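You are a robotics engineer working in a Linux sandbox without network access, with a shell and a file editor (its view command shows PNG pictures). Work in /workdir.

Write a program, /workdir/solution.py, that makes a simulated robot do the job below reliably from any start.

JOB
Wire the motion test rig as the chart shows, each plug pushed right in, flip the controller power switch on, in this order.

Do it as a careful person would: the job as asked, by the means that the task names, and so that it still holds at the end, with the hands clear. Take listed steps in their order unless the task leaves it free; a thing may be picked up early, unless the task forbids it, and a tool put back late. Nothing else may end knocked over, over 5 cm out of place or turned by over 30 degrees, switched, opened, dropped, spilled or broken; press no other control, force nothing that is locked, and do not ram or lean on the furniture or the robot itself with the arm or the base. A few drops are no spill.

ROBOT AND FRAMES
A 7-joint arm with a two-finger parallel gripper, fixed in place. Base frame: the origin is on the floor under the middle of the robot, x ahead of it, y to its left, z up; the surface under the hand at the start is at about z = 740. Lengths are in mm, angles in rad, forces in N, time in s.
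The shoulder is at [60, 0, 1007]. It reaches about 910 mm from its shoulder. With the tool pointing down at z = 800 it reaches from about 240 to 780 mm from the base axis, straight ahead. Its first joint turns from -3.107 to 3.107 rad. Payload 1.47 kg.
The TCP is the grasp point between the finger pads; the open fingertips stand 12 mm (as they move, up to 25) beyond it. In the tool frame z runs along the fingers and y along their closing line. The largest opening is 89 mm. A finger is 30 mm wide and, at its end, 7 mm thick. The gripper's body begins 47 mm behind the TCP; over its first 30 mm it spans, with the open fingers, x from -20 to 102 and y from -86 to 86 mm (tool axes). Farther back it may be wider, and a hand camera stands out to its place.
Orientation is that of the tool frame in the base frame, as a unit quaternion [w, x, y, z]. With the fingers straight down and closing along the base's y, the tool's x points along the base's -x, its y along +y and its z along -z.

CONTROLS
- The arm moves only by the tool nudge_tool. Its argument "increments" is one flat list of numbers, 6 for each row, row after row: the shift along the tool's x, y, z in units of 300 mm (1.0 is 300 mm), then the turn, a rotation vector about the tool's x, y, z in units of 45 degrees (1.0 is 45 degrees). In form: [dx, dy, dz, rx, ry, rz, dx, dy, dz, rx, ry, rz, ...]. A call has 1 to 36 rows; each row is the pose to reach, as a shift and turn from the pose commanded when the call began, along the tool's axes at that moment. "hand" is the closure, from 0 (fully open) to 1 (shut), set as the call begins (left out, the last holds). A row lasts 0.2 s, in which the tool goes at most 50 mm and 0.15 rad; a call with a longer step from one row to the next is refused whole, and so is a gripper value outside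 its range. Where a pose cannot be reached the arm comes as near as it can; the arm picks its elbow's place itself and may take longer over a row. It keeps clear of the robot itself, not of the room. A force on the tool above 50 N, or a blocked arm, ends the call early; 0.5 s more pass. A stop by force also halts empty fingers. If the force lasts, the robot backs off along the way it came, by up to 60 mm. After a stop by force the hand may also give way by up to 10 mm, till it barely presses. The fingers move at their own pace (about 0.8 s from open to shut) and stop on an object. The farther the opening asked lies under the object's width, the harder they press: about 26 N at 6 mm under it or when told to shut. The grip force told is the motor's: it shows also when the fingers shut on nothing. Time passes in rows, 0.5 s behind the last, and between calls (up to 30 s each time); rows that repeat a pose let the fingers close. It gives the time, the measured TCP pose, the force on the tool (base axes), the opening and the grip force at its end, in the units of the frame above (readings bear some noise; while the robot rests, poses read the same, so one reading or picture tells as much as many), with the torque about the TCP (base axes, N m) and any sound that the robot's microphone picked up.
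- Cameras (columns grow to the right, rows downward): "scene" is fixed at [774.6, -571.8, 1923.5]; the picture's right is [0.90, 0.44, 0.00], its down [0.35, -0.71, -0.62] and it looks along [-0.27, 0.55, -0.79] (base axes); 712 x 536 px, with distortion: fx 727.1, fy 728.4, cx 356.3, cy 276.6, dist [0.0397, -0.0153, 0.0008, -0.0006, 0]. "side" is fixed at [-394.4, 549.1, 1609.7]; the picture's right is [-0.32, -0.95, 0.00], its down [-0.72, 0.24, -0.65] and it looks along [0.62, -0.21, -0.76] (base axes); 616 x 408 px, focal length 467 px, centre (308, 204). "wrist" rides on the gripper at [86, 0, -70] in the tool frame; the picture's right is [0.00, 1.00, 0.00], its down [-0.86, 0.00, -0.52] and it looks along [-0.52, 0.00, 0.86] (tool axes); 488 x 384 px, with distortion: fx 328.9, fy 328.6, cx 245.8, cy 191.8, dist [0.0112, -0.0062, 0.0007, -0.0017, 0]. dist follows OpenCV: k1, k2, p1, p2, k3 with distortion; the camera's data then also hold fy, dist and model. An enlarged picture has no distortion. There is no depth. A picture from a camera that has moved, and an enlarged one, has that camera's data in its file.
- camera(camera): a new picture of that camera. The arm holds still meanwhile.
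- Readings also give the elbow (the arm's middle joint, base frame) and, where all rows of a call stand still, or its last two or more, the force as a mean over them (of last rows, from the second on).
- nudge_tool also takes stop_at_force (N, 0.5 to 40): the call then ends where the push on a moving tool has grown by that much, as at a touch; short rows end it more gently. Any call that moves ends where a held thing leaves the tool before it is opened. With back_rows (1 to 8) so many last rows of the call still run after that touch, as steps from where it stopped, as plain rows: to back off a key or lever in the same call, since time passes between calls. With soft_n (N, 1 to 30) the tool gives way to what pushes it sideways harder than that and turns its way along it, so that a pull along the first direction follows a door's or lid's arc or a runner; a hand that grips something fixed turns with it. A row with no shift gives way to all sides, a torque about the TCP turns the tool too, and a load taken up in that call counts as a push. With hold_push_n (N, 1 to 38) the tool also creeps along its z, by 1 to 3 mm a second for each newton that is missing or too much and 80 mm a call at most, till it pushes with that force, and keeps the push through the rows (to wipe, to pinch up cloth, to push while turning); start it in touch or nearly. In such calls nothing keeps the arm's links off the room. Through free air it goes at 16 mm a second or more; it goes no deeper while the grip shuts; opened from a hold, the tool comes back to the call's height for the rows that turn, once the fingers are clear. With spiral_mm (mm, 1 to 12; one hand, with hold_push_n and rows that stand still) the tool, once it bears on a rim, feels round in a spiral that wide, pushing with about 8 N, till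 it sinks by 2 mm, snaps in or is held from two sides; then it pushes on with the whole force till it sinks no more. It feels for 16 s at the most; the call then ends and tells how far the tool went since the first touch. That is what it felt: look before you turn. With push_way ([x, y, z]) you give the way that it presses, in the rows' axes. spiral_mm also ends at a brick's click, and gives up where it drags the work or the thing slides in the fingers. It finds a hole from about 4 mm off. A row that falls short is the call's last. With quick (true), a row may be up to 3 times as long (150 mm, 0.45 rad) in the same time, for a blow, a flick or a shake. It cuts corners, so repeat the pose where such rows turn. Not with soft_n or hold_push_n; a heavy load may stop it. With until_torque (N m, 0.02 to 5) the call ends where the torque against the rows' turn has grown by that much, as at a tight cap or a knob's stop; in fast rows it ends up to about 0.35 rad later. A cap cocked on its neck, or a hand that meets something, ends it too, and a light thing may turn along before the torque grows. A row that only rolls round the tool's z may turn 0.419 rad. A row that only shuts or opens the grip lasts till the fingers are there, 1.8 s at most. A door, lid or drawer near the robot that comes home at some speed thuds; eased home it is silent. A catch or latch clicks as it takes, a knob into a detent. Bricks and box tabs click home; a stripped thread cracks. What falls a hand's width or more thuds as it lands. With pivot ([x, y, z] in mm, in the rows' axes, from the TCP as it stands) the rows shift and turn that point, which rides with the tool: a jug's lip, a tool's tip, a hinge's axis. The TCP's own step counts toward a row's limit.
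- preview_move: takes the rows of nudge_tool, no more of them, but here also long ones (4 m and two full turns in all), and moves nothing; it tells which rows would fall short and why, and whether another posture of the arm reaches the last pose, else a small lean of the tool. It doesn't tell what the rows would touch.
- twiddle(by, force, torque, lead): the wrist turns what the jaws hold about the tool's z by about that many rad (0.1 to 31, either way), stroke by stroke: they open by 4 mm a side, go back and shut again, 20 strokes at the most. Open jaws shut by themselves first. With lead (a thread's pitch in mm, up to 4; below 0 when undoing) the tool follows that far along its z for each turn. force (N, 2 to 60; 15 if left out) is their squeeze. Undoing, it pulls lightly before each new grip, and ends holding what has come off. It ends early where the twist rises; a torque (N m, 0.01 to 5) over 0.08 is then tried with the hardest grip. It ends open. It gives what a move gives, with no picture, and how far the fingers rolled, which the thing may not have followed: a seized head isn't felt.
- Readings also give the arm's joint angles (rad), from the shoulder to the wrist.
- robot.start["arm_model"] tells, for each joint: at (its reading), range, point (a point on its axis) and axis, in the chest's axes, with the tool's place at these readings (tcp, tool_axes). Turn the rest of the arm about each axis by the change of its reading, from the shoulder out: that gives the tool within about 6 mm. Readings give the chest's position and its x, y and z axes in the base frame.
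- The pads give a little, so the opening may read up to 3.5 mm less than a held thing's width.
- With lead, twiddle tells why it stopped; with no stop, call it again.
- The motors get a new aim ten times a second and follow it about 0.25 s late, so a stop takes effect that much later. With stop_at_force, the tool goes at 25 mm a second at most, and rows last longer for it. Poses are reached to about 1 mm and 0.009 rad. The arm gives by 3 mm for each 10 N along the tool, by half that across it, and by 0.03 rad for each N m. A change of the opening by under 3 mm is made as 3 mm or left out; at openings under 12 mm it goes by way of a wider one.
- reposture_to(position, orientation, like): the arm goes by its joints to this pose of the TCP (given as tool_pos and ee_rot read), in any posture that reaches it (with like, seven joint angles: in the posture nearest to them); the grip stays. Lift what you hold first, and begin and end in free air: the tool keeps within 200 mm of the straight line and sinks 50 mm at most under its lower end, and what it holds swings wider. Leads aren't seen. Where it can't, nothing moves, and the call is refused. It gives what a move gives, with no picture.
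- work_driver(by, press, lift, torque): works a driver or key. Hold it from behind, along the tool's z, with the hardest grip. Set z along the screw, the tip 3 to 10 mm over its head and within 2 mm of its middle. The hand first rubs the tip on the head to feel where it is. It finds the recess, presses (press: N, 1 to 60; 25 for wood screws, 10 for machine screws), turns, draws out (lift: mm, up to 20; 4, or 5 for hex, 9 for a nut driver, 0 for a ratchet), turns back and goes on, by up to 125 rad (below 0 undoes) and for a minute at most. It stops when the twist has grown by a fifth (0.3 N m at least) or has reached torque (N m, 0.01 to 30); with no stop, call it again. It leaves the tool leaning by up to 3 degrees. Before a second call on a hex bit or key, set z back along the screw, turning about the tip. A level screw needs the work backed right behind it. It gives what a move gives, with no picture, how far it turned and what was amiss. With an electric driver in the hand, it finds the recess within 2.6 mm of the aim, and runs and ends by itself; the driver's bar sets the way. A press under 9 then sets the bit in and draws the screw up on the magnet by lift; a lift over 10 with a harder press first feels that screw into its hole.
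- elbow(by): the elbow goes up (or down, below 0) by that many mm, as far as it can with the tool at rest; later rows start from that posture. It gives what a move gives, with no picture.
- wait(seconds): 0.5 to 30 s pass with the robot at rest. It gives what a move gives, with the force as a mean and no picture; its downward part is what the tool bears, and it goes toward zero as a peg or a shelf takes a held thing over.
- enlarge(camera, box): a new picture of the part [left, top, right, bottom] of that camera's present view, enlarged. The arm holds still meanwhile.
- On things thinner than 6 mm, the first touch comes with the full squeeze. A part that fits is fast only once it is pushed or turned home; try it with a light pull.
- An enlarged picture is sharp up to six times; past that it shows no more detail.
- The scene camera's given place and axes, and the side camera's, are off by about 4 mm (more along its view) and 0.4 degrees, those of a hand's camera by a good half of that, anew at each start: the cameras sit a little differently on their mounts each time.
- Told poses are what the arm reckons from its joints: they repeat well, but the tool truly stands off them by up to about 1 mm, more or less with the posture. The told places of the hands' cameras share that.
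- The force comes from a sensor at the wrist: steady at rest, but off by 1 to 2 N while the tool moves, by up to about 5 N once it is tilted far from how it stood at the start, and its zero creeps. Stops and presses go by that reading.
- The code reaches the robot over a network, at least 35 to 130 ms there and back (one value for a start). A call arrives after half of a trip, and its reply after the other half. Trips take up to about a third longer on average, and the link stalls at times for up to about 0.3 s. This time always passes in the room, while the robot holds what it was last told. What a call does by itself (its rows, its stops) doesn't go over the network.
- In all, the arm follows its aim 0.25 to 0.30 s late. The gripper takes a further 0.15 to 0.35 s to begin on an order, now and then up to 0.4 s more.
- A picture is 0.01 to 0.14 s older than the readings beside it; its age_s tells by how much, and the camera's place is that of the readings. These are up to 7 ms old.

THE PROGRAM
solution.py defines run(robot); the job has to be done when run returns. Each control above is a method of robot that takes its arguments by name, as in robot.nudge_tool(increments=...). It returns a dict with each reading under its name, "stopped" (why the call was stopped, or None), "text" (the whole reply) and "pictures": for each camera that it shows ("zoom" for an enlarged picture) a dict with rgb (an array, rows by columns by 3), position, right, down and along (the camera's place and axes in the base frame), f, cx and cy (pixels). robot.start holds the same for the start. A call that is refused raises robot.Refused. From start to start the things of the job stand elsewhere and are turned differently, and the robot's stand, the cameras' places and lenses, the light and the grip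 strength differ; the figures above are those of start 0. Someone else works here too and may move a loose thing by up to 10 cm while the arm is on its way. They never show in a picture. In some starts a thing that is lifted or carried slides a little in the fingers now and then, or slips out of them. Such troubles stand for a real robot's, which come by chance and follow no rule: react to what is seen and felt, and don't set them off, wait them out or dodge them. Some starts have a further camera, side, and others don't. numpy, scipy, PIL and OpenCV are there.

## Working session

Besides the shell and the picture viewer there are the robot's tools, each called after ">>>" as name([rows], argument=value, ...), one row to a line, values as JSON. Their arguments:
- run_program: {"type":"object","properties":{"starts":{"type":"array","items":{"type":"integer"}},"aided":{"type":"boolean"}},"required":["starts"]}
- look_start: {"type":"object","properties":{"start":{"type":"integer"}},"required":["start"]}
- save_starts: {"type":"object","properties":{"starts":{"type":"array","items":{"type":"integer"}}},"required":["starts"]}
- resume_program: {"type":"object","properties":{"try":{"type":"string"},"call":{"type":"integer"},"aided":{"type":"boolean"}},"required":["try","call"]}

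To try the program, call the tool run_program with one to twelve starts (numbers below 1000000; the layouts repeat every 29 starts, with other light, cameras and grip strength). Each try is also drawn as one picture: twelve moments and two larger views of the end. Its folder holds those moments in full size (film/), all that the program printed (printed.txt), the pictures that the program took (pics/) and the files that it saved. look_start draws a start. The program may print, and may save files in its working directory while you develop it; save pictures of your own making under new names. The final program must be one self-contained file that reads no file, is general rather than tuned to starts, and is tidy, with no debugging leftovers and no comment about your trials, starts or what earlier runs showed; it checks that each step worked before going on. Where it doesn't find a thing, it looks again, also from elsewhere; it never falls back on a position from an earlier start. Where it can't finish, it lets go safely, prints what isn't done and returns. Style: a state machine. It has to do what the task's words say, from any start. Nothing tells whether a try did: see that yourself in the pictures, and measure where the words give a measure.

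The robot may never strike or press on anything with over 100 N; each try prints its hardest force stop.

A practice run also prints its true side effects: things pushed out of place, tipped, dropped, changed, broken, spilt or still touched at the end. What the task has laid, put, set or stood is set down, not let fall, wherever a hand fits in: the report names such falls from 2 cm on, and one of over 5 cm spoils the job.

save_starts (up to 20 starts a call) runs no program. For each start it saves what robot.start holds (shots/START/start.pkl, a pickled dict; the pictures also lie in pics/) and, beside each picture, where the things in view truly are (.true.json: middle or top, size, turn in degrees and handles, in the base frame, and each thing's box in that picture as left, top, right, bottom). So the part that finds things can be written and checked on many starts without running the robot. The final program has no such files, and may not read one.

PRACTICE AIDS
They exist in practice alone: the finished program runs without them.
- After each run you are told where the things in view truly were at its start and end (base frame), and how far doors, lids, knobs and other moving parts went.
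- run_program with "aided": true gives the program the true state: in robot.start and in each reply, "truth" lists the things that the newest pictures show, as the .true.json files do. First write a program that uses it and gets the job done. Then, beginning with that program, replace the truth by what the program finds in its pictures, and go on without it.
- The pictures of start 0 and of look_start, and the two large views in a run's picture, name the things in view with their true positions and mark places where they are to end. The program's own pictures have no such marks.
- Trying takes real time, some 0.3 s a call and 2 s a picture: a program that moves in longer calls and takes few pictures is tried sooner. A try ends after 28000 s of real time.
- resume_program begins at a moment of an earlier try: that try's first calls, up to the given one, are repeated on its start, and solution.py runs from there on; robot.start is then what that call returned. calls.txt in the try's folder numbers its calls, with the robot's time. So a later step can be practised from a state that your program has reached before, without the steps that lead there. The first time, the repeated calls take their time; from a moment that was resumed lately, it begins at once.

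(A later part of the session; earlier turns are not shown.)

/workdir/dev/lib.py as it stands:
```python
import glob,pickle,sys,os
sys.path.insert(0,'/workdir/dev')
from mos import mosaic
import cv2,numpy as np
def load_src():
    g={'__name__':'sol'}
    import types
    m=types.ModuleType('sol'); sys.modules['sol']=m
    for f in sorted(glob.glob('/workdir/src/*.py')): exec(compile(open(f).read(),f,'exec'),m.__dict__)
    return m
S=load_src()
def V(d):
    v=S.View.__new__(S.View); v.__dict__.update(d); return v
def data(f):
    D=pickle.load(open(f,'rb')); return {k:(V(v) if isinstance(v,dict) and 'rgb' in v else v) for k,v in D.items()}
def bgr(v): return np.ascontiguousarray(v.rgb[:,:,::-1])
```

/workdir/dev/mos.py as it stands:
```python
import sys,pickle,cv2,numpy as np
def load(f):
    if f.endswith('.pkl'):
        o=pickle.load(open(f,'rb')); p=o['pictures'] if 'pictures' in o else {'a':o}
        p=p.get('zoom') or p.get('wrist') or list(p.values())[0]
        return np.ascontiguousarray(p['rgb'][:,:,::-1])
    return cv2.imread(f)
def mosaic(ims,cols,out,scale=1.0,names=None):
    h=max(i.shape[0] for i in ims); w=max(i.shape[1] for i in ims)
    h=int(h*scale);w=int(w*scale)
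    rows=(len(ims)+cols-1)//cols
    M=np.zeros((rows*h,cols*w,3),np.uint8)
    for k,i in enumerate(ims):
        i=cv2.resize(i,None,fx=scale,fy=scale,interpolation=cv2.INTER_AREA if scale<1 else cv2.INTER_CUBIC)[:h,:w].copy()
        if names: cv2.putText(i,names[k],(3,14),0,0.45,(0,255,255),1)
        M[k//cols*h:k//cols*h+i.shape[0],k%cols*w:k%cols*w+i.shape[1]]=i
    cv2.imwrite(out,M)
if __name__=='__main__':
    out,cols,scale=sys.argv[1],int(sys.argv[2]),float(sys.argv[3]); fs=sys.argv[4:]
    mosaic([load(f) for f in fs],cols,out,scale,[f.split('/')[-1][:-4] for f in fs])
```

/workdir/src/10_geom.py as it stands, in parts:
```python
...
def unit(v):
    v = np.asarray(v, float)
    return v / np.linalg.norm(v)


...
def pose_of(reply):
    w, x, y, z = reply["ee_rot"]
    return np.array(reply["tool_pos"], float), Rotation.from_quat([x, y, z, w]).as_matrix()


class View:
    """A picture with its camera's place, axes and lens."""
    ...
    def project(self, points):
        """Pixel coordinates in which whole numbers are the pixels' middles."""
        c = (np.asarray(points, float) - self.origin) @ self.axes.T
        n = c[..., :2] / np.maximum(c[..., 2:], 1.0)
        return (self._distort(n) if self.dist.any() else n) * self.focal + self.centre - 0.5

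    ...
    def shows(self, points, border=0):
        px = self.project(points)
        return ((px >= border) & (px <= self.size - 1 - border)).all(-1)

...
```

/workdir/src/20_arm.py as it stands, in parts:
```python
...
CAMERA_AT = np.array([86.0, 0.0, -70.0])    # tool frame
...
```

>>> run_program(starts=[15,9,4,27,28], aided=true)

```text
start 15: the program ran to its end; ended at 124 s after 112 calls; force stops 0; side effects: none; picture: runs/009_start15/film.png
truly, at the start (base frame, mm): red lead middle [71.0, 512.0, 744.0]; red plug middle [-16.0, 676.0, 747.0], turned 32.0 degrees; red plug middle [177.0, 361.0, 747.0], turned -148.0 degrees; green lead middle [59.0, 491.0, 743.0]; green plug middle [-94.0, 595.0, 747.0], turned 56.0 degrees; green plug middle [212.0, 387.0, 747.0], turned -124.0 degrees; blue lead middle [184.0, 512.0, 743.0]; blue plug middle [33.0, 616.0, 747.0], turned 55.0 degrees; blue plug middle [334.0, 408.0, 747.0], turned -125.0 degrees; white lead middle [537.0, 174.0, 743.0]; white plug middle [399.0, 297.0, 747.0], turned 49.0 degrees; white plug middle [676.0, 51.0, 747.0], turned -131.0 degrees; yellow lead middle [430.0, 210.0, 743.0]; yellow plug middle [308.0, 349.0, 747.0], turned 41.0 degrees; yellow plug middle [553.0, 70.0, 747.0], turned -139.0 degrees; controller power switch middle [448.0, 405.0, 818.0], turned to -0.0 degrees (shut 0.0, open 50.0)
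truly, at the end (base frame, mm): red lead middle [71.0, 512.0, 744.0]; red plug middle [-16.0, 676.0, 747.0], turned 32.0 degrees; red plug middle [177.0, 361.0, 747.0], turned -148.0 degrees; green lead middle [59.0, 492.0, 743.0]; green plug middle [-94.0, 595.0, 747.0], turned 57.0 degrees; green plug middle [212.0, 387.0, 747.0], turned -124.0 degrees; blue lead middle [184.0, 512.0, 743.0]; blue plug middle [33.0, 616.0, 747.0], turned 55.0 degrees; blue plug middle [334.0, 408.0, 747.0], turned -125.0 degrees; white lead middle [538.0, 175.0, 743.0]; white plug middle [398.0, 296.0, 747.0], turned 50.0 degrees; white plug middle [676.0, 51.0, 747.0], turned -131.0 degrees; yellow lead middle [430.0, 209.0, 743.0]; yellow plug middle [308.0, 349.0, 747.0], turned 40.0 degrees; yellow plug middle [552.0, 70.0, 747.0], turned -139.0 degrees; controller power switch middle [448.0, 405.0, 818.0], turned to -0.0 degrees (shut 0.0, open 50.0)
truly, parts that move: controller power switch turns from 0 (shut) to 50 (open) degrees: -0 at the start, -0 to -0 on the way, -0 at the end
yellow plug True 13.9 13.9 0.12 50.8
yellow plug True 13.9 13.9 0.0 78.6
white plug True 13.9 13.9 0.12 100.7
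green plug True 15.1 15.1 0.12 120.2

start 9: the program ran to its end; ended at 104 s after 101 calls; force stops 0; side effects: none; picture: runs/009_start9/film.png
truly, at the start (base frame, mm): red lead middle [353.0, 356.0, 743.0]; red plug middle [351.0, 541.0, 747.0], turned 0.0 degrees; red plug middle [355.0, 171.0, 747.0], turned -180.0 degrees; green lead middle [515.0, 269.0, 750.0]; green plug middle [509.0, 455.0, 747.0], turned 1.0 degrees; green plug middle [516.0, 85.0, 747.0], turned -179.0 degrees; blue lead middle [564.0, 403.0, 743.0]; blue plug middle [642.0, 569.0, 747.0], turned -18.0 degrees; blue plug middle [528.0, 221.0, 747.0], turned 162.0 degrees; white lead middle [454.0, -25.0, 743.0]; white plug middle [509.0, 152.0, 747.0], turned -17.0 degrees; white plug middle [399.0, -202.0, 747.0], turned 163.0 degrees; yellow lead middle [559.0, -166.0, 743.0]; yellow plug middle [529.0, 17.0, 747.0], turned 9.0 degrees; yellow plug middle [589.0, -349.0, 747.0], turned -171.0 degrees; controller power switch middle [603.0, 70.0, 818.0], turned to -0.0 degrees (shut 0.0, open 50.0)
truly, at the end (base frame, mm): red lead middle [353.0, 356.0, 743.0]; red plug middle [351.0, 540.0, 747.0], turned 0.0 degrees; red plug middle [355.0, 171.0, 747.0], turned -180.0 degrees; green lead middle [515.0, 269.0, 750.0]; green plug middle [509.0, 455.0, 747.0], turned 1.0 degrees; green plug middle [516.0, 85.0, 747.0], turned -179.0 degrees; blue lead middle [564.0, 403.0, 743.0]; blue plug middle [642.0, 569.0, 747.0], turned -18.0 degrees; blue plug middle [528.0, 221.0, 747.0], turned 162.0 degrees; white lead middle [454.0, -25.0, 743.0]; white plug middle [509.0, 152.0, 747.0], turned -17.0 degrees; white plug middle [399.0, -202.0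, 747.0], turned 163.0 degrees; yellow lead middle [559.0, -166.0, 743.0]; yellow plug middle [529.0, 17.0, 747.0], turned 9.0 degrees; yellow plug middle [589.0, -349.0, 747.0], turned -171.0 degrees; controller power switch middle [603.0, 70.0, 818.0], turned to -0.0 degrees (shut 0.0, open 50.0)
truly, parts that move: controller power switch turns from 0 (shut) to 50 (open) degrees: -0 at the start, -0 to -0 on the way, -0 at the end
red plug True 14.8 14.8 0.0 53.3
red plug True 14.8 14.8 0.25 76.8
white plug True 14.0 14.0 0.25 99.5

start 4: the program ran to its end; ended at 115 s after 114 calls; force stops 0; side effects: none; picture: runs/009_start4/film.png
truly, at the start (base frame, mm): red lead middle [36.0, 542.0, 746.0]; red plug middle [-101.0, 667.0, 747.0], turned 51.0 degrees; red plug middle [186.0, 434.0, 747.0], turned -129.0 degrees; green lead middle [106.0, 491.0, 747.0]; green plug middle [-52.0, 587.0, 747.0], turned 59.0 degrees; green plug middle [266.0, 397.0, 747.0], turned -121.0 degrees; blue lead middle [118.0, 408.0, 743.0]; blue plug middle [7.0, 555.0, 747.0], turned 37.0 degrees; blue plug middle [228.0, 262.0, 747.0], turned -143.0 degrees; white lead middle [530.0, 142.0, 744.0]; white plug middle [370.0, 233.0, 747.0], turned 68.0 degrees; white plug middle [672.0, 23.0, 747.0], turned -136.0 degrees; yellow lead middle [451.0, 260.0, 743.0]; yellow plug middle [352.0, 415.0, 747.0], turned 36.0 degrees; yellow plug middle [551.0, 104.0, 747.0], turned -141.0 degrees; controller power switch middle [448.0, 405.0, 818.0], turned to -0.0 degrees (shut 0.0, open 50.0)
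truly, at the end (base frame, mm): red lead middle [27.0, 536.0, 753.0]; red plug middle [-115.0, 658.0, 748.0], turned 138.0 degrees; red plug middle [183.0, 436.0, 748.0], turned 154.0 degrees; green lead middle [105.0, 498.0, 747.0]; green plug middle [-51.0, 585.0, 747.0], turned 68.0 degrees; green plug middle [259.0, 397.0, 747.0], turned -121.0 degrees; blue lead middle [118.0, 408.0, 743.0]; blue plug middle [8.0, 556.0, 747.0], turned 37.0 degrees; blue plug middle [228.0, 261.0, 747.0], turned -143.0 degrees; white lead middle [530.0, 141.0, 744.0]; white plug middle [370.0, 233.0, 747.0], turned 68.0 degrees; white plug middle [672.0, 22.0, 747.0], turned -136.0 degrees; yellow lead middle [451.0, 260.0, 743.0]; yellow plug middle [352.0, 415.0, 747.0], turned 36.0 degrees; yellow plug middle [551.0, 104.0, 747.0], turned -141.0 degrees
truly, parts that move: controller power switch turns from 0 (shut) to 50 (open) degrees: -0 at the start, -0 to -0 on the way, -0 at the end
blue plug True 14.1 14.1 0.25 50.5
white plug True 14.1 14.1 0.12 69.0
green plug True 15.2 15.2 0.12 95.0
blue plug True 14.1 14.1 0.0 111.0

start 27: the program ran to its end; ended at 117 s after 116 calls; force stops 0; side effects: none; picture: runs/009_start27/film.png
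truly, at the start (base frame, mm): red lead middle [65.0, 559.0, 743.0]; red plug middle [-50.0, 703.0, 747.0], turned 39.0 degrees; red plug middle [181.0, 415.0, 747.0], turned -141.0 degrees; green lead middle [229.0, 609.0, 743.0]; green plug middle [127.0, 764.0, 747.0], turned 33.0 degrees; green plug middle [331.0, 455.0, 747.0], turned -147.0 degrees; blue lead middle [157.0, 547.0, 743.0]; blue plug middle [19.0, 668.0, 747.0], turned 49.0 degrees; blue plug middle [294.0, 427.0, 747.0], turned -131.0 degrees; white lead middle [463.0, 209.0, 743.0]; white plug middle [360.0, 363.0, 747.0], turned 34.0 degrees; white plug middle [566.0, 55.0, 747.0], turned -146.0 degrees; yellow lead middle [563.0, 304.0, 743.0]; yellow plug middle [417.0, 418.0, 747.0], turned 52.0 degrees; yellow plug middle [709.0, 190.0, 747.0], turned -128.0 degrees; controller power switch middle [483.0, 512.0, 818.0], turned to -0.0 degrees (shut 0.0, open 50.0)
truly, at the end (base frame, mm): red lead middle [66.0, 559.0, 743.0]; red plug middle [-50.0, 703.0, 747.0], turned 39.0 degrees; red plug middle [181.0, 414.0, 747.0], turned -141.0 degrees; green lead middle [229.0, 609.0, 743.0]; green plug middle [127.0, 764.0, 747.0], turned 33.0 degrees; green plug middle [331.0, 455.0, 747.0], turned -147.0 degrees; blue lead middle [157.0, 547.0, 743.0]; blue plug middle [19.0, 668.0, 747.0], turned 49.0 degrees; blue plug middle [294.0, 427.0, 747.0], turned -131.0 degrees; white lead middle [463.0, 209.0, 743.0]; white plug middle [358.0, 362.0, 747.0], turned 34.0 degrees; white plug middle [566.0, 55.0, 747.0], turned -146.0 degrees; yellow lead middle [563.0, 304.0, 743.0]; yellow plug middle [416.0, 418.0, 747.0], turned 52.0 degrees; yellow plug middle [709.0, 190.0, 747.0],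 turned -128.0 degrees; controller power switch middle [483.0, 512.0, 818.0], turned to -0.0 degrees (shut 0.0, open 50.0)
truly, parts that move: controller power switch turns from 0 (shut) to 50 (open) degrees: -0 at the start, -0 to -0 on the way, -0 at the end
red plug True 15.2 15.2 0.0 54.0
white plug True 14.0 14.0 0.0 74.7
yellow plug True 14.0 14.0 0.25 97.5
white plug True 14.0 14.0 0.25 113.1

start 28: the program ran to its end; ended at 130 s after 112 calls; force stops 0; side effects: none; picture: runs/009_start28/film.png
truly, at the start (base frame, mm): red lead middle [32.0, 553.0, 743.0]; red plug middle [-66.0, 710.0, 747.0], turned 32.0 degrees; red plug middle [130.0, 396.0, 747.0], turned -148.0 degrees; green lead middle [61.0, 403.0, 743.0]; green plug middle [-69.0, 534.0, 747.0], turned 45.0 degrees; green plug middle [191.0, 271.0, 747.0], turned -135.0 degrees; blue lead middle [194.0, 587.0, 743.0]; blue plug middle [103.0, 748.0, 747.0], turned 35.0 degrees; blue plug middle [314.0, 448.0, 747.0], turned -145.0 degrees; white lead middle [447.0, 246.0, 743.0]; white plug middle [315.0, 377.0, 747.0], turned 45.0 degrees; white plug middle [579.0, 115.0, 747.0], turned -135.0 degrees; yellow lead middle [352.0, 292.0, 743.0]; yellow plug middle [232.0, 433.0, 747.0], turned 41.0 degrees; yellow plug middle [473.0, 151.0, 747.0], turned -140.0 degrees; controller power switch middle [412.0, 441.0, 818.0], turned to -0.0 degrees (shut 0.0, open 50.0)
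truly, at the end (base frame, mm): red lead middle [32.0, 553.0, 743.0]; red plug middle [-66.0, 710.0, 747.0], turned 32.0 degrees; red plug middle [130.0, 396.0, 747.0], turned -148.0 degrees; green lead middle [62.0, 403.0, 743.0]; green plug middle [-69.0, 533.0, 747.0], turned 45.0 degrees; green plug middle [191.0, 271.0, 747.0], turned -135.0 degrees; blue lead middle [194.0, 587.0, 743.0]; blue plug middle [103.0, 748.0, 747.0], turned 35.0 degrees; blue plug middle [314.0, 448.0, 747.0], turned -145.0 degrees; white lead middle [447.0, 246.0, 743.0]; white plug middle [316.0, 377.0, 747.0], turned 45.0 degrees; white plug middle [579.0, 115.0, 747.0], turned -135.0 degrees; yellow lead middle [352.0, 292.0, 743.0]; yellow plug middle [232.0, 433.0, 747.0], turned 41.0 degrees; yellow plug middle [473.0, 150.0, 747.0], turned -140.0 degrees; controller power switch middle [412.0, 441.0, 818.0], turned to -0.0 degrees (shut 0.0, open 50.0)
truly, parts that move: controller power switch turns from 0 (shut) to 50 (open) degrees: -0 at the start, -0 to -0 on the way, -0 at the end
green plug True 14.8 14.8 0.0 58.8
green plug True 14.8 14.8 0.0 81.6
yellow plug True 14.0 14.0 0.25 103.3
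white plug True 14.0 14.0 0.25 124.9
```

```bash
cd /workdir; python3 - <<'EOF'
import sys; sys.path.insert(0,'dev')
from lib import *
ims=[cv2.imread(f'shots/{i}/pics/000_wrist.png') for i in range(29)]
mosaic(ims,8,'view/a.png',0.48,[str(i) for i in range(29)])
EOF
```

```text
(no output)
```

View /workdir/view/a.png

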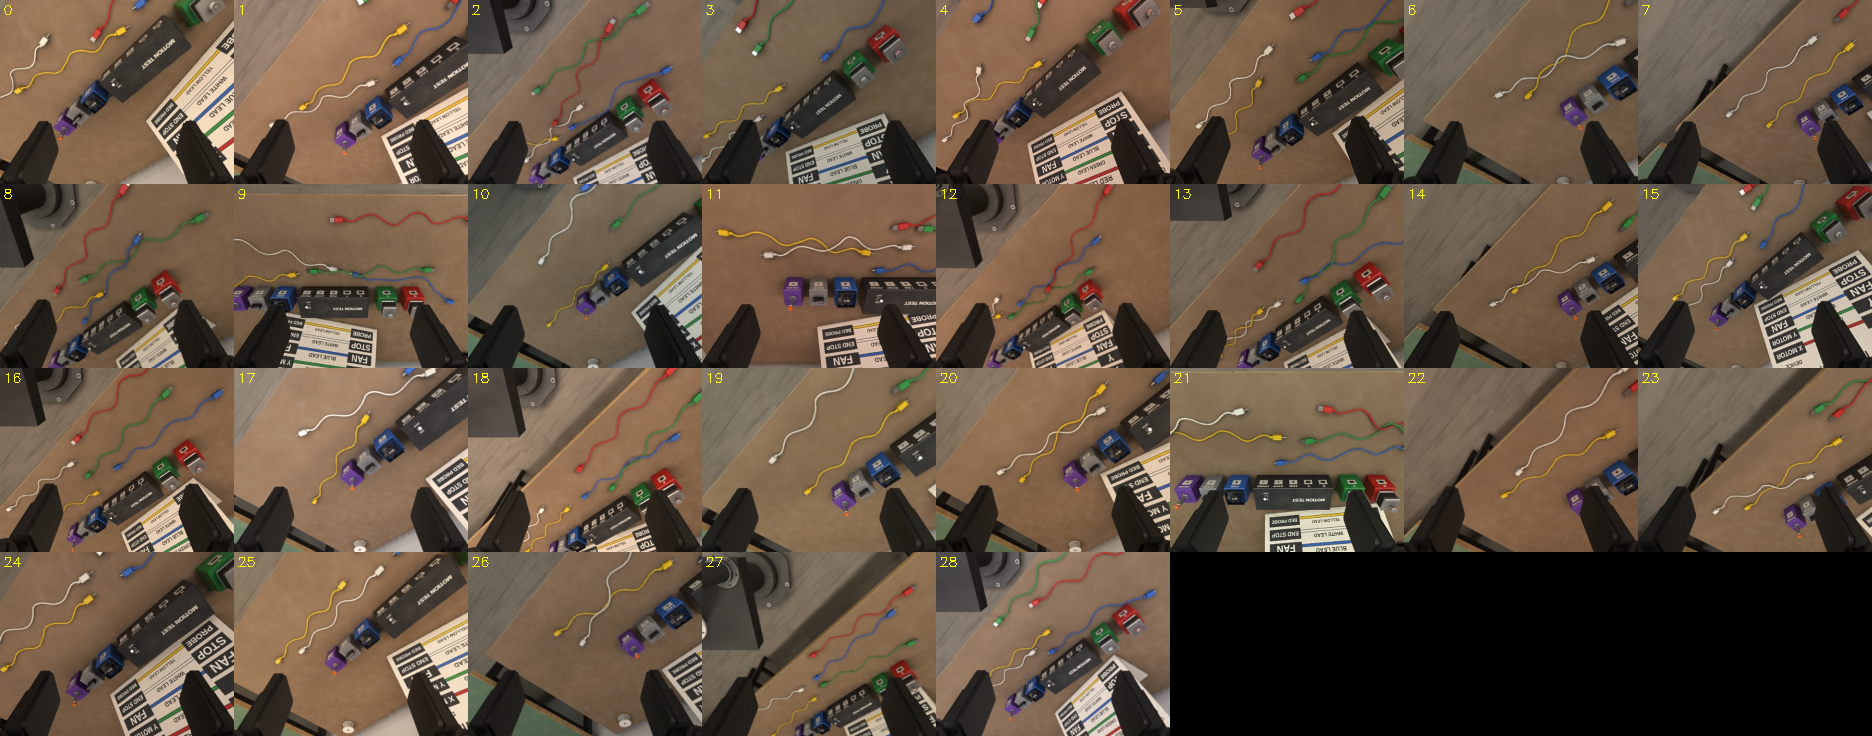

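```bash
cd /workdir; ls runs/009_start4/film; python3 - <<'EOF'
import sys; sys.path.insert(0,'dev')
from lib import *
D=data('runs/009_start4/data.pkl'); ks=[k for k in D if k.startswith('hv') or k.startswith('ih')]
mosaic([bgr(D['sv0'])]+[bgr(D[k]) for k in ks[4:]]+[cv2.resize(cv2.imread(sorted(glob.glob('runs/009_start4/film/*'))[-1]),(488,384))],3,'view/a.png',1,['sv0']+ks[4:]+['end'])
EOF
```

```text
00_0s.png
01_12s.png
02_18s.png
03_29s.png
04_41s.png
05_52s.png
06_60s.png
07_70s.png
08_87s.png
09_98s.png
10_103s.png
11_115s.png
```

View /workdir/view/a.png

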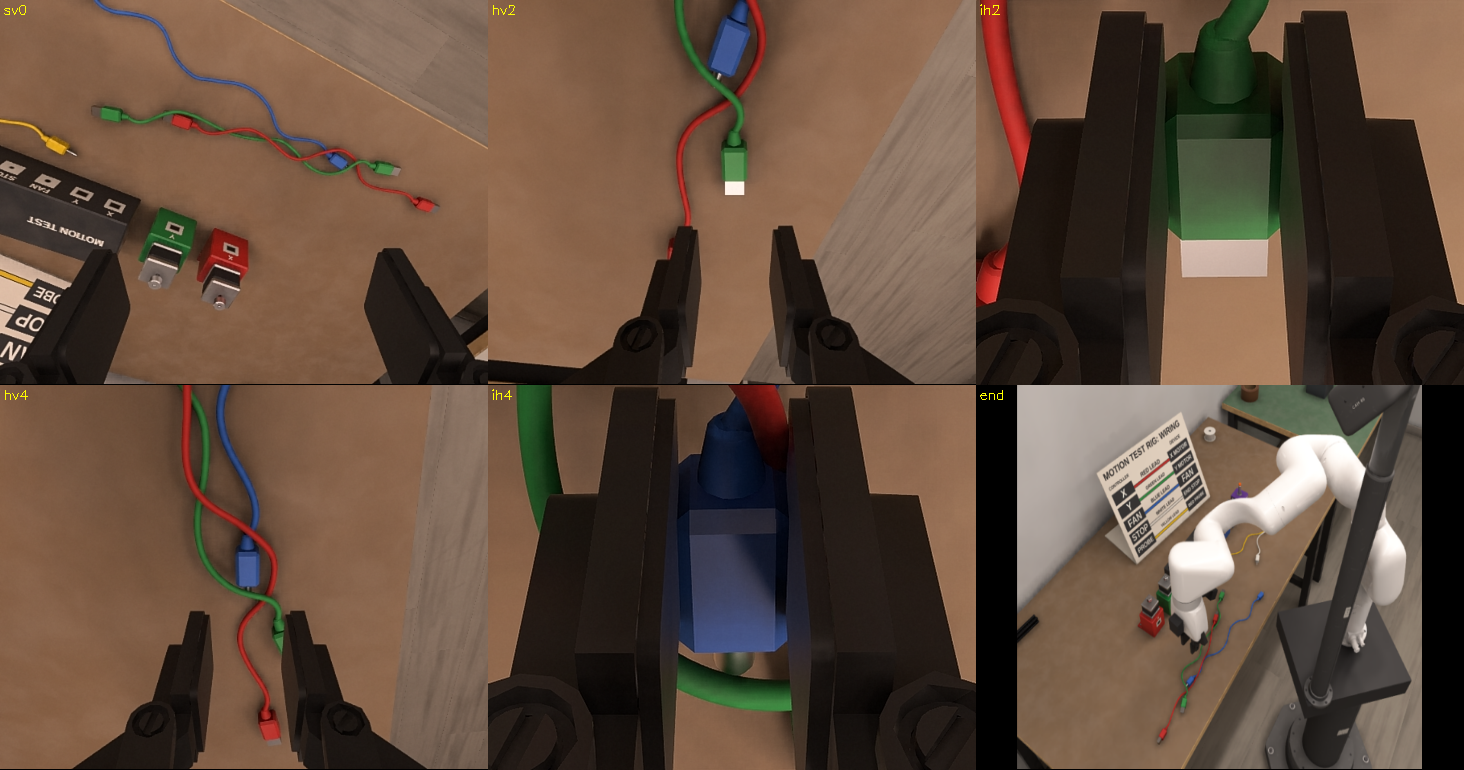

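```bash
cd /workdir; cat > dev/c1.py <<'EOF'
import sys; sys.path.insert(0,'dev')
from lib import *; import json
def table_colour(rgb):
    px=rgb[::3,::3].reshape(-1,3).astype(float)+1
    a=np.log(px[:,0]/px[:,1]); b=np.log(px[:,2]/px[:,1])
    m=(a>0.08)&(a<0.5)&(b<-0.13)&(b>-0.6)&(px[:,1]>45)&(px[:,1]<190)
    return np.median(px[m],0),m.mean()
st={}
for i in range(29):
    d=pickle.load(open(f'shots/{i}/start.pkl','rb'))
    for cam in ('wrist','scene'):
        v=S.View(d['pictures'][cam]); tc,fr=table_colour(v.rgb)
        T=json.load(open(f'shots/{i}/pics/000_scene.true.json'))['things']
        st.setdefault('table '+cam,[]).append([np.log(tc[0]/tc[1]),np.log(tc[2]/tc[1]),tc[1]])
        sw=[t for t in T if 'switch' in t['name']][0]; ax=S.unit(sw['axis']); fw=np.array([ax[1],-ax[0],0]); piv=np.array(sw['pivot']); piv[2]=0
        pts=[(t['name'],np.array(t['centre'])+[0,0,5]) for t in T if 'plug' in t['name'] and cam=='wrist']
        pts+=[(n,piv+ax*u+fw*-30+S.UP*752) for n,u in (('purple box',-235),('blue box',-89),('green box',255),('red box',340))] if cam=='wrist' else []
        pts+=[('floor',piv-fw*400+ax*u+S.UP*740) for u in (-300,300)] if cam=='wrist' else []
        for n,P in pts:
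            if not v.shows(P,3): continue
            x,y=v.project(P).round().astype(int)
            if y>240: continue
            c=v.rgb[y-1:y+2,x-1:x+2].reshape(-1,3).mean(0)+1; r=np.log(c/tc)
            st.setdefault(n,[]).append([r[0]-r[1],r[2]-r[1],r[2]])
for k,v in st.items():
    v=np.array(v); print(f'{k:14s}',len(v),*[np.percentile(v[:,j],[0,10,50,90,100]).round(2) for j in range(3)])
EOF
python3 dev/c1.py; python3 - <<'EOF'
import sys; sys.path.insert(0,'dev')
from lib import *
D=data('runs/009_start28/data.pkl')
v=D['sv1']; im=bgr(v); im=(255*(im/255.)**0.5).astype(np.uint8)[235:384,0:160]
im=cv2.resize(im,None,fx=5,fy=5,interpolation=cv2.INTER_CUBIC)
p,R=v.tool; w=v.opening/2
def dr(P,col):
    q=(v.project(p+np.array(P)@R.T)-[0,235]+.5)*5
    cv2.polylines(im,[(q*16).astype(np.int32)],False,col,1,cv2.LINE_AA,4)
dr([[15,-w,-25],[15,-w,12.3],[-15,-w,12.3],[-15,-w,-25]],(0,255,0))
dr([[15,-w-7,-25],[15,-w-7,12.3],[15,-w,12.3]],(0,255,255))
cv2.imwrite('view/a.png',im)
EOF
```

```text
table wrist    29 [0.14 0.18 0.22 0.28 0.31] [-0.32 -0.31 -0.28 -0.23 -0.21] [ 91.   92.8 100.  115.2 121. ]
red plug       21 [0.55 0.72 0.9  1.13 1.14] [0.08 0.12 0.16 0.17 0.18] [-0.71 -0.59 -0.37 -0.11  0.02]
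blue plug      23 [-0.82 -0.77 -0.73 -0.6  -0.52] [0.62 0.73 0.82 0.85 0.87] [0.42 0.65 0.76 0.82 0.88]
white plug     30 [-0.23 -0.19 -0.17 -0.16 -0.13] [0.16 0.18 0.19 0.2  0.23] [0.73 0.84 0.92 0.97 1.  ]
yellow plug    32 [-0.09 -0.03  0.    0.02  0.05] [-1.55 -1.46 -1.17 -0.93 -0.58] [-1.06 -0.9  -0.61 -0.35  0.02]
purple box     12 [0.05 0.19 0.29 0.36 0.38] [0.29 0.69 0.97 1.08 1.12] [-0.29 -0.21 -0.04 -0.    0.01]
blue box       18 [-0.83 -0.74 -0.61 -0.28 -0.17] [0.41 0.58 0.77 0.83 0.84] [-0.22 -0.08  0.08  0.15  0.19]
table scene    29 [0.17 0.19 0.22 0.26 0.29] [-0.35 -0.31 -0.27 -0.23 -0.19] [ 80.   86.2  96.  109.2 124. ]
green plug     24 [-1.17 -1.11 -1.03 -0.84 -0.76] [-0.5  -0.47 -0.42 -0.32 -0.29] [-0.32 -0.22 -0.12  0.06  0.15]
green box      13 [-1.18 -1.16 -0.97 -0.63 -0.43] [-0.63 -0.6  -0.51 -0.39 -0.32] [-1.11 -1.   -0.93 -0.74 -0.64]
red box        12 [0.73 0.94 1.22 1.35 1.36] [-0.15 -0.15 -0.08  0.03  0.07] [-1.65 -1.57 -1.4  -1.23 -0.94]
floor          13 [-0.15 -0.14 -0.12 -0.08 -0.07] [0.11 0.12 0.13 0.18 0.22] [-0.19 -0.1   0.17  0.27  0.28]
```

View /workdir/view/a.png

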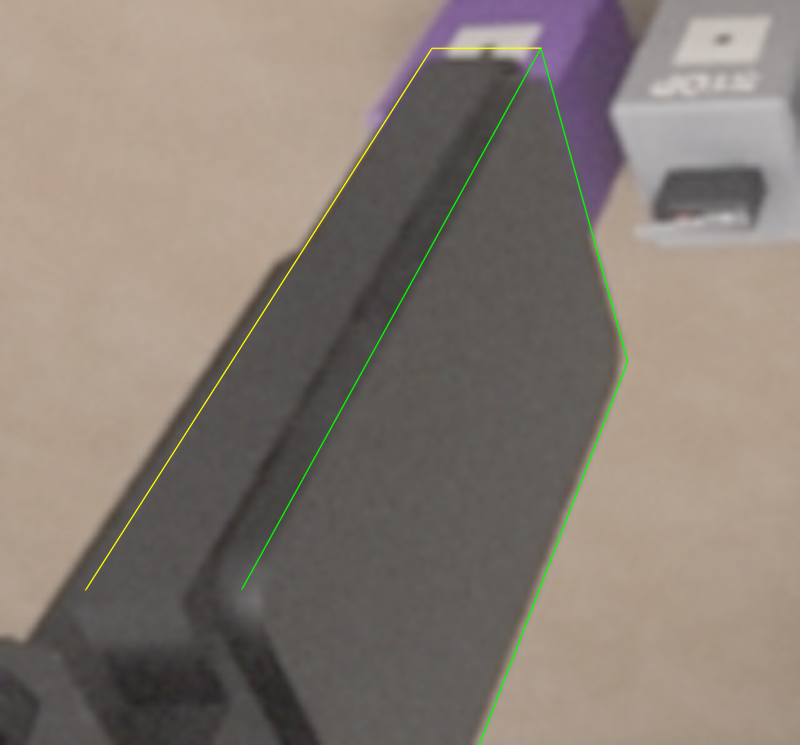

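```bash
cd /workdir; cat > src/30_vision.py <<'EOF'

# ------------------------------------------------------------------ vision

def table_colour(view):
    """The table's brown as this picture renders it."""
    px = view.rgb[::3, ::3].reshape(-1, 3).astype(np.float32) + 1
    red, blue = np.log(px[:, 0] / px[:, 1]), np.log(px[:, 2] / px[:, 1])
    brown = (red > 0.1) & (red < 0.45) & (blue < -0.16) & (blue > -0.55) & (px[:, 1] > 45)
    return np.median(px[brown], 0) if brown.sum() > 200 else np.array([125.0, 100.0, 76.0])


def colour_maps(view):
    """For each colour, how far each pixel has it: 0 for the table, 1 for a plug."""
    rgb = cv2.GaussianBlur(view.rgb.astype(np.float32), (0, 0), 0.6) + 3
    ratio = np.log(rgb / (table_colour(view) + 3)).astype(np.float32)
    a, b, light = ratio[..., 0] - ratio[..., 1], ratio[..., 2] - ratio[..., 1], ratio.max(-1)

    def ramp(x, low, high):
        return np.clip((x - low) / (high - low), 0, 1)

    lit = ramp(light, -1.1, -0.8)
    return {
        "red": ramp(a, 0.15, 0.6) * ramp(a - b, 0.05, 0.3) * ramp(b, -0.5, -0.3) * lit,
        "green": ramp(-a, 0.3, 0.7) * ramp(b, 0.15, 0.0) * lit,
        "blue": ramp(b - a, 0.55, 1.1) * ramp(b, 0.2, 0.4) * ramp(-a, 0.15, 0.35) * lit,
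        "yellow": ramp(-b, 0.15, 0.6) * ramp(np.abs(a), 0.4, 0.25) * ramp(light, -0.6, -0.3),
        "white": (ramp(ratio[..., 2], 0.25, 0.7) * ramp(ratio[..., 0], -0.05, 0.2) * ramp(-a, 0.03, 0.09)
                  * ramp(np.hypot(a + 0.17, b - 0.2), 0.3, 0.2)),
        "purple": ramp(b, 0.4, 0.7) * ramp(a, -0.1, 0.05) * lit,
        "table": ramp(np.hypot(a, b), 0.16, 0.09) * ramp(light, -0.9, -0.6) * ramp(light, 0.5, 0.35),
    }


def pixel_normals(view, points, along, outward):
    """Where edge points show, and unit vectors across their edges."""
    px = view.project(points)
    tangent = view.project(points + along) - px
    normals = tangent[:, ::-1] * [1, -1] / np.linalg.norm(tangent, axis=1, keepdims=True)
    flip = np.sign(((view.project(points + outward) - px) * normals).sum(1, keepdims=True))
    return px, normals * np.where(flip == 0, 1, flip)


def strongest_rise(image, px, normals, reach):
    """Distance along each normal to where the image rises fastest, and that slope."""
    steps = np.arange(-reach, reach + 0.01, 0.25)
    line = (px[:, None] + steps[:, None] * normals[:, None]).astype(np.float32)
    profile = cv2.remap(image, line[..., 0], line[..., 1], cv2.INTER_CUBIC, borderMode=cv2.BORDER_REPLICATE)
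    slope = ndimage.gaussian_filter1d(profile, 3.0, axis=1, order=1, mode="nearest") * 4
    best, rows = np.clip(slope.argmax(1), 1, len(steps) - 2), np.arange(len(px))
    before, peak, after = (slope[rows, best + k] for k in (-1, 0, 1))
    shift = np.clip(0.5 * (before - after) / np.minimum(before - 2 * peak + after, -1e-9), -1, 1)
    return steps[best] + 0.25 * shift, peak


def finger_outline(opening):
    """Points on the outline of the fully open fingers, with the directions
    along and out of their edges, in the tool frame."""
    edges = []
    for s in (-1, 1):
        inner, outer = s * opening / 2, s * (opening / 2 + OUTLINE[2])
        for start, end, out in (
                ([10, inner, OUTLINE[0]], [-10, inner, OUTLINE[0]], [0, -s, 0]),
                ([OUTLINE[1], inner, 7], [OUTLINE[1], inner, -10], [0, -s, 0]),
                ([15, outer, 8], [15, outer, -1], [0, s, 0]),
                ([OUTLINE[3], inner + 3.5 * s, 11.5], [OUTLINE[3], inner + 6 * s, 11.5], [1, 0, 1])):
            edges += [(p, unit(np.subtract(end, start)), out) for p in np.linspace(start, end, 12)]
    return [np.array(column, float) for column in zip(*edges)]


OUTLINE = [12.3, -15.0, 7.0, 14.2]


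def fit_mount(views):
    """The wrist camera's true place on the hand, from the open fingers in these pictures."""
    view = views[0]
    image = np.max([v.rgb.astype(np.float32).mean(-1) for v in views], 0)
    position, axes = view.tool
    points, along, outward = (x @ axes.T for x in finger_outline(view.opening))
    camera = position + axes @ CAMERA_AT

    def apparent(mount):
        spin = Rotation.from_rotvec(axes @ mount[3:]).as_matrix()
        return (position + points - camera - axes @ mount[:3]) @ spin + camera

    mount = np.zeros(6)
    for reach in (18, 5, 3):
        px, normals = pixel_normals(view, apparent(mount), along, outward)
        offset, slope = strongest_rise(image, px, normals, reach)
        seen, weight = px + offset[:, None] * normals, np.clip(slope / 12, 0, 1) ** 2

        def residuals(m):
            misfit = ((view.project(apparent(m)) - seen) * normals).sum(1)
            return np.r_[weight * misfit, m[:3] / 6, m[3:] / 0.004]

        mount = least_squares(residuals, mount, loss="soft_l1", f_scale=0.5, x_scale=[1] * 3 + [0.01] * 3).x
    fit_mount.res=residuals(mount)[:-6]; fit_mount.w=weight
    return mount

EOF
cat > dev/c2.py <<'EOF'
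import sys; sys.path.insert(0,'dev')
from lib import *
sets=[]
for i in range(29):
    d=pickle.load(open(f'shots/{i}/start.pkl','rb')); v=S.View(d['pictures']['wrist']); v.tool=S.pose_of(d); v.opening=d['gripper_width']; sets.append([v])
def ev(pr=False):
    M=[];Rr=[]
    for vs in sets:
        m=S.fit_mount(vs); M.append(m); Rr.append(S.fit_mount.res.reshape(8,12).mean(1))
        if pr: print(m[:3].round(1),np.degrees(m[3:]).round(2),S.fit_mount.res.std().round(2),S.fit_mount.w.mean().round(2))
    M=np.array(M); print('mean',M.mean(0).round(3),'sd',M.std(0).round(3),'res',np.median(Rr,0).round(2))
ev(True)
for f in sorted(glob.glob('runs/00[89]*/data.pkl')):
    D=data(f); print(f,S.fit_mount([D[k] for k in D if k[:2] in('sv','pl')]).round(3),S.fit_mount.res.reshape(8,12).mean(1).round(2))
EOF
python3 dev/c2.py
```

```text
[ 0.1 -0.1  1.2] [-0.12  0.02  0.09] 0.83 1.0
[ 0.6 -1.4 -1.3] [ 0.    0.   -0.04] 0.64 0.97
[-0.4 -0.4  1.5] [-0.18  0.01  0.08] 0.62 0.97
[-0.4 -0.9  1.6] [ 0.11 -0.02 -0.14] 0.61 0.96
[ 3.1 -0.8 -3.9] [-0.87 -0.02  0.11] 1.02 0.85
[-1.2  1.2 -2.4] [-0.08 -0.08 -0.02] 0.78 0.98
[ 2.5 -2.3 -2.1] [ 0.05  0.03 -0.05] 0.42 0.95
[ 1.5 -3.6 -2.3] [-2.15 -0.02  0.54] 0.74 0.88
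[-2.5  0.9 -1.3] [-0.02 -0.03 -0.05] 0.61 0.97
[-0.6  2.2 -1.1] [ 2.48  0.03 -0.82] 0.66 0.86
[-1.   1.5  3.3] [-0.1  -0.01 -0.  ] 0.74 0.91
[-1.5  0.6  0.3] [ 0.03  0.01 -0.04] 0.48 0.92
[-0.2  0.2  0.7] [-0.03  0.03  0.06] 0.52 0.95
[3.1 2.8 2.6] [ 0.04  0.04 -0.02] 0.46 1.0
[2.1 1.4 5.4] [-0.03  0.02  0.26] 0.63 0.95
[-3.2  1.8 -0.4] [-0.05  0.    0.  ] 0.54 1.0
[-3.  -2.8 -2.2] [ 0.04  0.   -0.1 ] 0.52 0.99
[-1.7 -0.5  0.4] [ 0.22  0.   -0.1 ] 0.77 0.94
[-2.1  3.9 -0.5] [ 3.4  -0.01 -0.5 ] 1.02 0.73
[-3.2  1.7  3.9] [ 0.08  0.05 -0.08] 0.44 0.95
[ 0.4  0.3 -3. ] [ 0.05  0.01 -0.15] 0.46 0.87
[ 1.7  2.9 -0.5] [-0.12  0.02  0.42] 0.73 0.97
[-1.1 -1.7 -1.5] [-0.13  0.03  0.07] 0.46 0.88
[-2.  -1.2 -0.8] [-1.51  0.01  0.36] 0.63 0.74
[-3.4 -1.8  1.8] [-0.08 -0.01  0.03] 0.54 1.0
[ 2.1  0.5 -1.8] [-0.63  0.03  0.28] 0.9 0.92
[-0.5  3.3 -1.5] [ 0.02 -0.02  0.21] 0.44 0.91
[-0.9  1.7 -2.4] [-0.36  0.01  0.63] 0.59 0.57
[-0.1 -0.2 -0.9] [ 0.22  0.   -0.12] 0.61 1.0
mean [-0.415  0.314 -0.25   0.     0.     0.001] sd [1.867 1.833 2.16  0.017 0.    0.005] res [ 0.49 -0.41  0.07 -0.31  0.52 -0.33  0.08 -0.29]
runs/008_start10/data.pkl [-2.537e+00  1.701e+00  2.878e+00  1.000e-03  0.000e+00 -0.000e+00] [ 0.57 -0.54  0.07 -0.38  0.75 -0.29  0.24 -0.32]
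runs/009_start15/data.pkl [-2.138e+00  1.197e+00 -9.270e-01 -1.000e-03  0.000e+00  1.000e-03] [ 0.66 -0.58  0.1  -0.34  0.63 -0.5   0.13 -0.36]
runs/009_start27/data.pkl [-1.916e+00  8.300e-01  6.500e+00  2.000e-03  1.000e-03 -1.000e-03] [ 0.61 -0.44  0.16 -0.42  0.96 -0.34  0.29 -0.37]
runs/009_start28/data.pkl [ 1.280e-01  1.132e+00 -9.100e-01  4.000e-03  0.000e+00 -1.000e-03] [ 0.47 -0.38  0.1  -0.33  0.91 -0.37  0.23 -0.39]
runs/009_start4/data.pkl [ 1.733e+00  3.400e-01 -3.383e+00 -1.000e-03  0.000e+00  1.000e-03] [ 0.57 -0.64  0.07 -0.29  0.67 -0.42 -0.02 -0.31]
runs/009_start9/data.pkl [-8.990e-01  1.184e+00  2.325e+00  1.000e-03  0.000e+00 -2.000e-03] [ 0.47 -0.6   0.03 -0.33  0.49 -0.52 -0.12 -0.21]
```

```bash
cd /workdir; cat > dev/c3.py <<'EOF'
import sys; sys.path.insert(0,'dev')
from lib import *
from scipy.optimize import least_squares
sets=[]
for i in [0,1,2,3,5,6,8,10,11,12,13,14,15,16,17,19,20,22,24,26,28]:
    d=pickle.load(open(f'shots/{i}/start.pkl','rb')); v=S.View(d['pictures']['wrist']); v.tool=S.pose_of(d); v.opening=d['gripper_width']; sets.append([v])
def ev(o):
    S.OUTLINE[:]=o; M=[];Rr=[]
    for vs in sets:
        m=S.fit_mount(vs); M.append(m); Rr.append(S.fit_mount.res.reshape(2,4,12).mean(0))
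    return np.mean(M,0),np.median(Rr,0)
o0=np.array([12.3,-15,7,14.2])
def f(o):
    m,r=ev(o); return np.r_[m[[0,2]]/0.45,r.ravel()/0.3,(o-o0)/1.0]
r=least_squares(f,o0,diff_step=0.01,max_nfev=6); print(r.x); m,res=ev(r.x); print(m.round(3)); print(res.round(2))
EOF
python3 dev/c3.py
```

```text
[ 11.66239623 -14.83814101   7.35640202  14.72085039]
[-0.152  0.251  0.125  0.001  0.     0.   ]
[[-0.06 -0.   -0.01 -0.02 -0.01  0.02 -0.    0.01  0.09  0.01  0.03  0.04]
 [ 0.06  0.   -0.01 -0.01 -0.    0.02  0.01  0.   -0.04 -0.03  0.01  0.  ]
 [ 0.03  0.02 -0.01  0.03  0.05  0.01  0.    0.03  0.   -0.   -0.03 -0.04]
 [ 0.   -0.01  0.03  0.02  0.02 -0.01 -0.01  0.    0.    0.03  0.02  0.03]]
```

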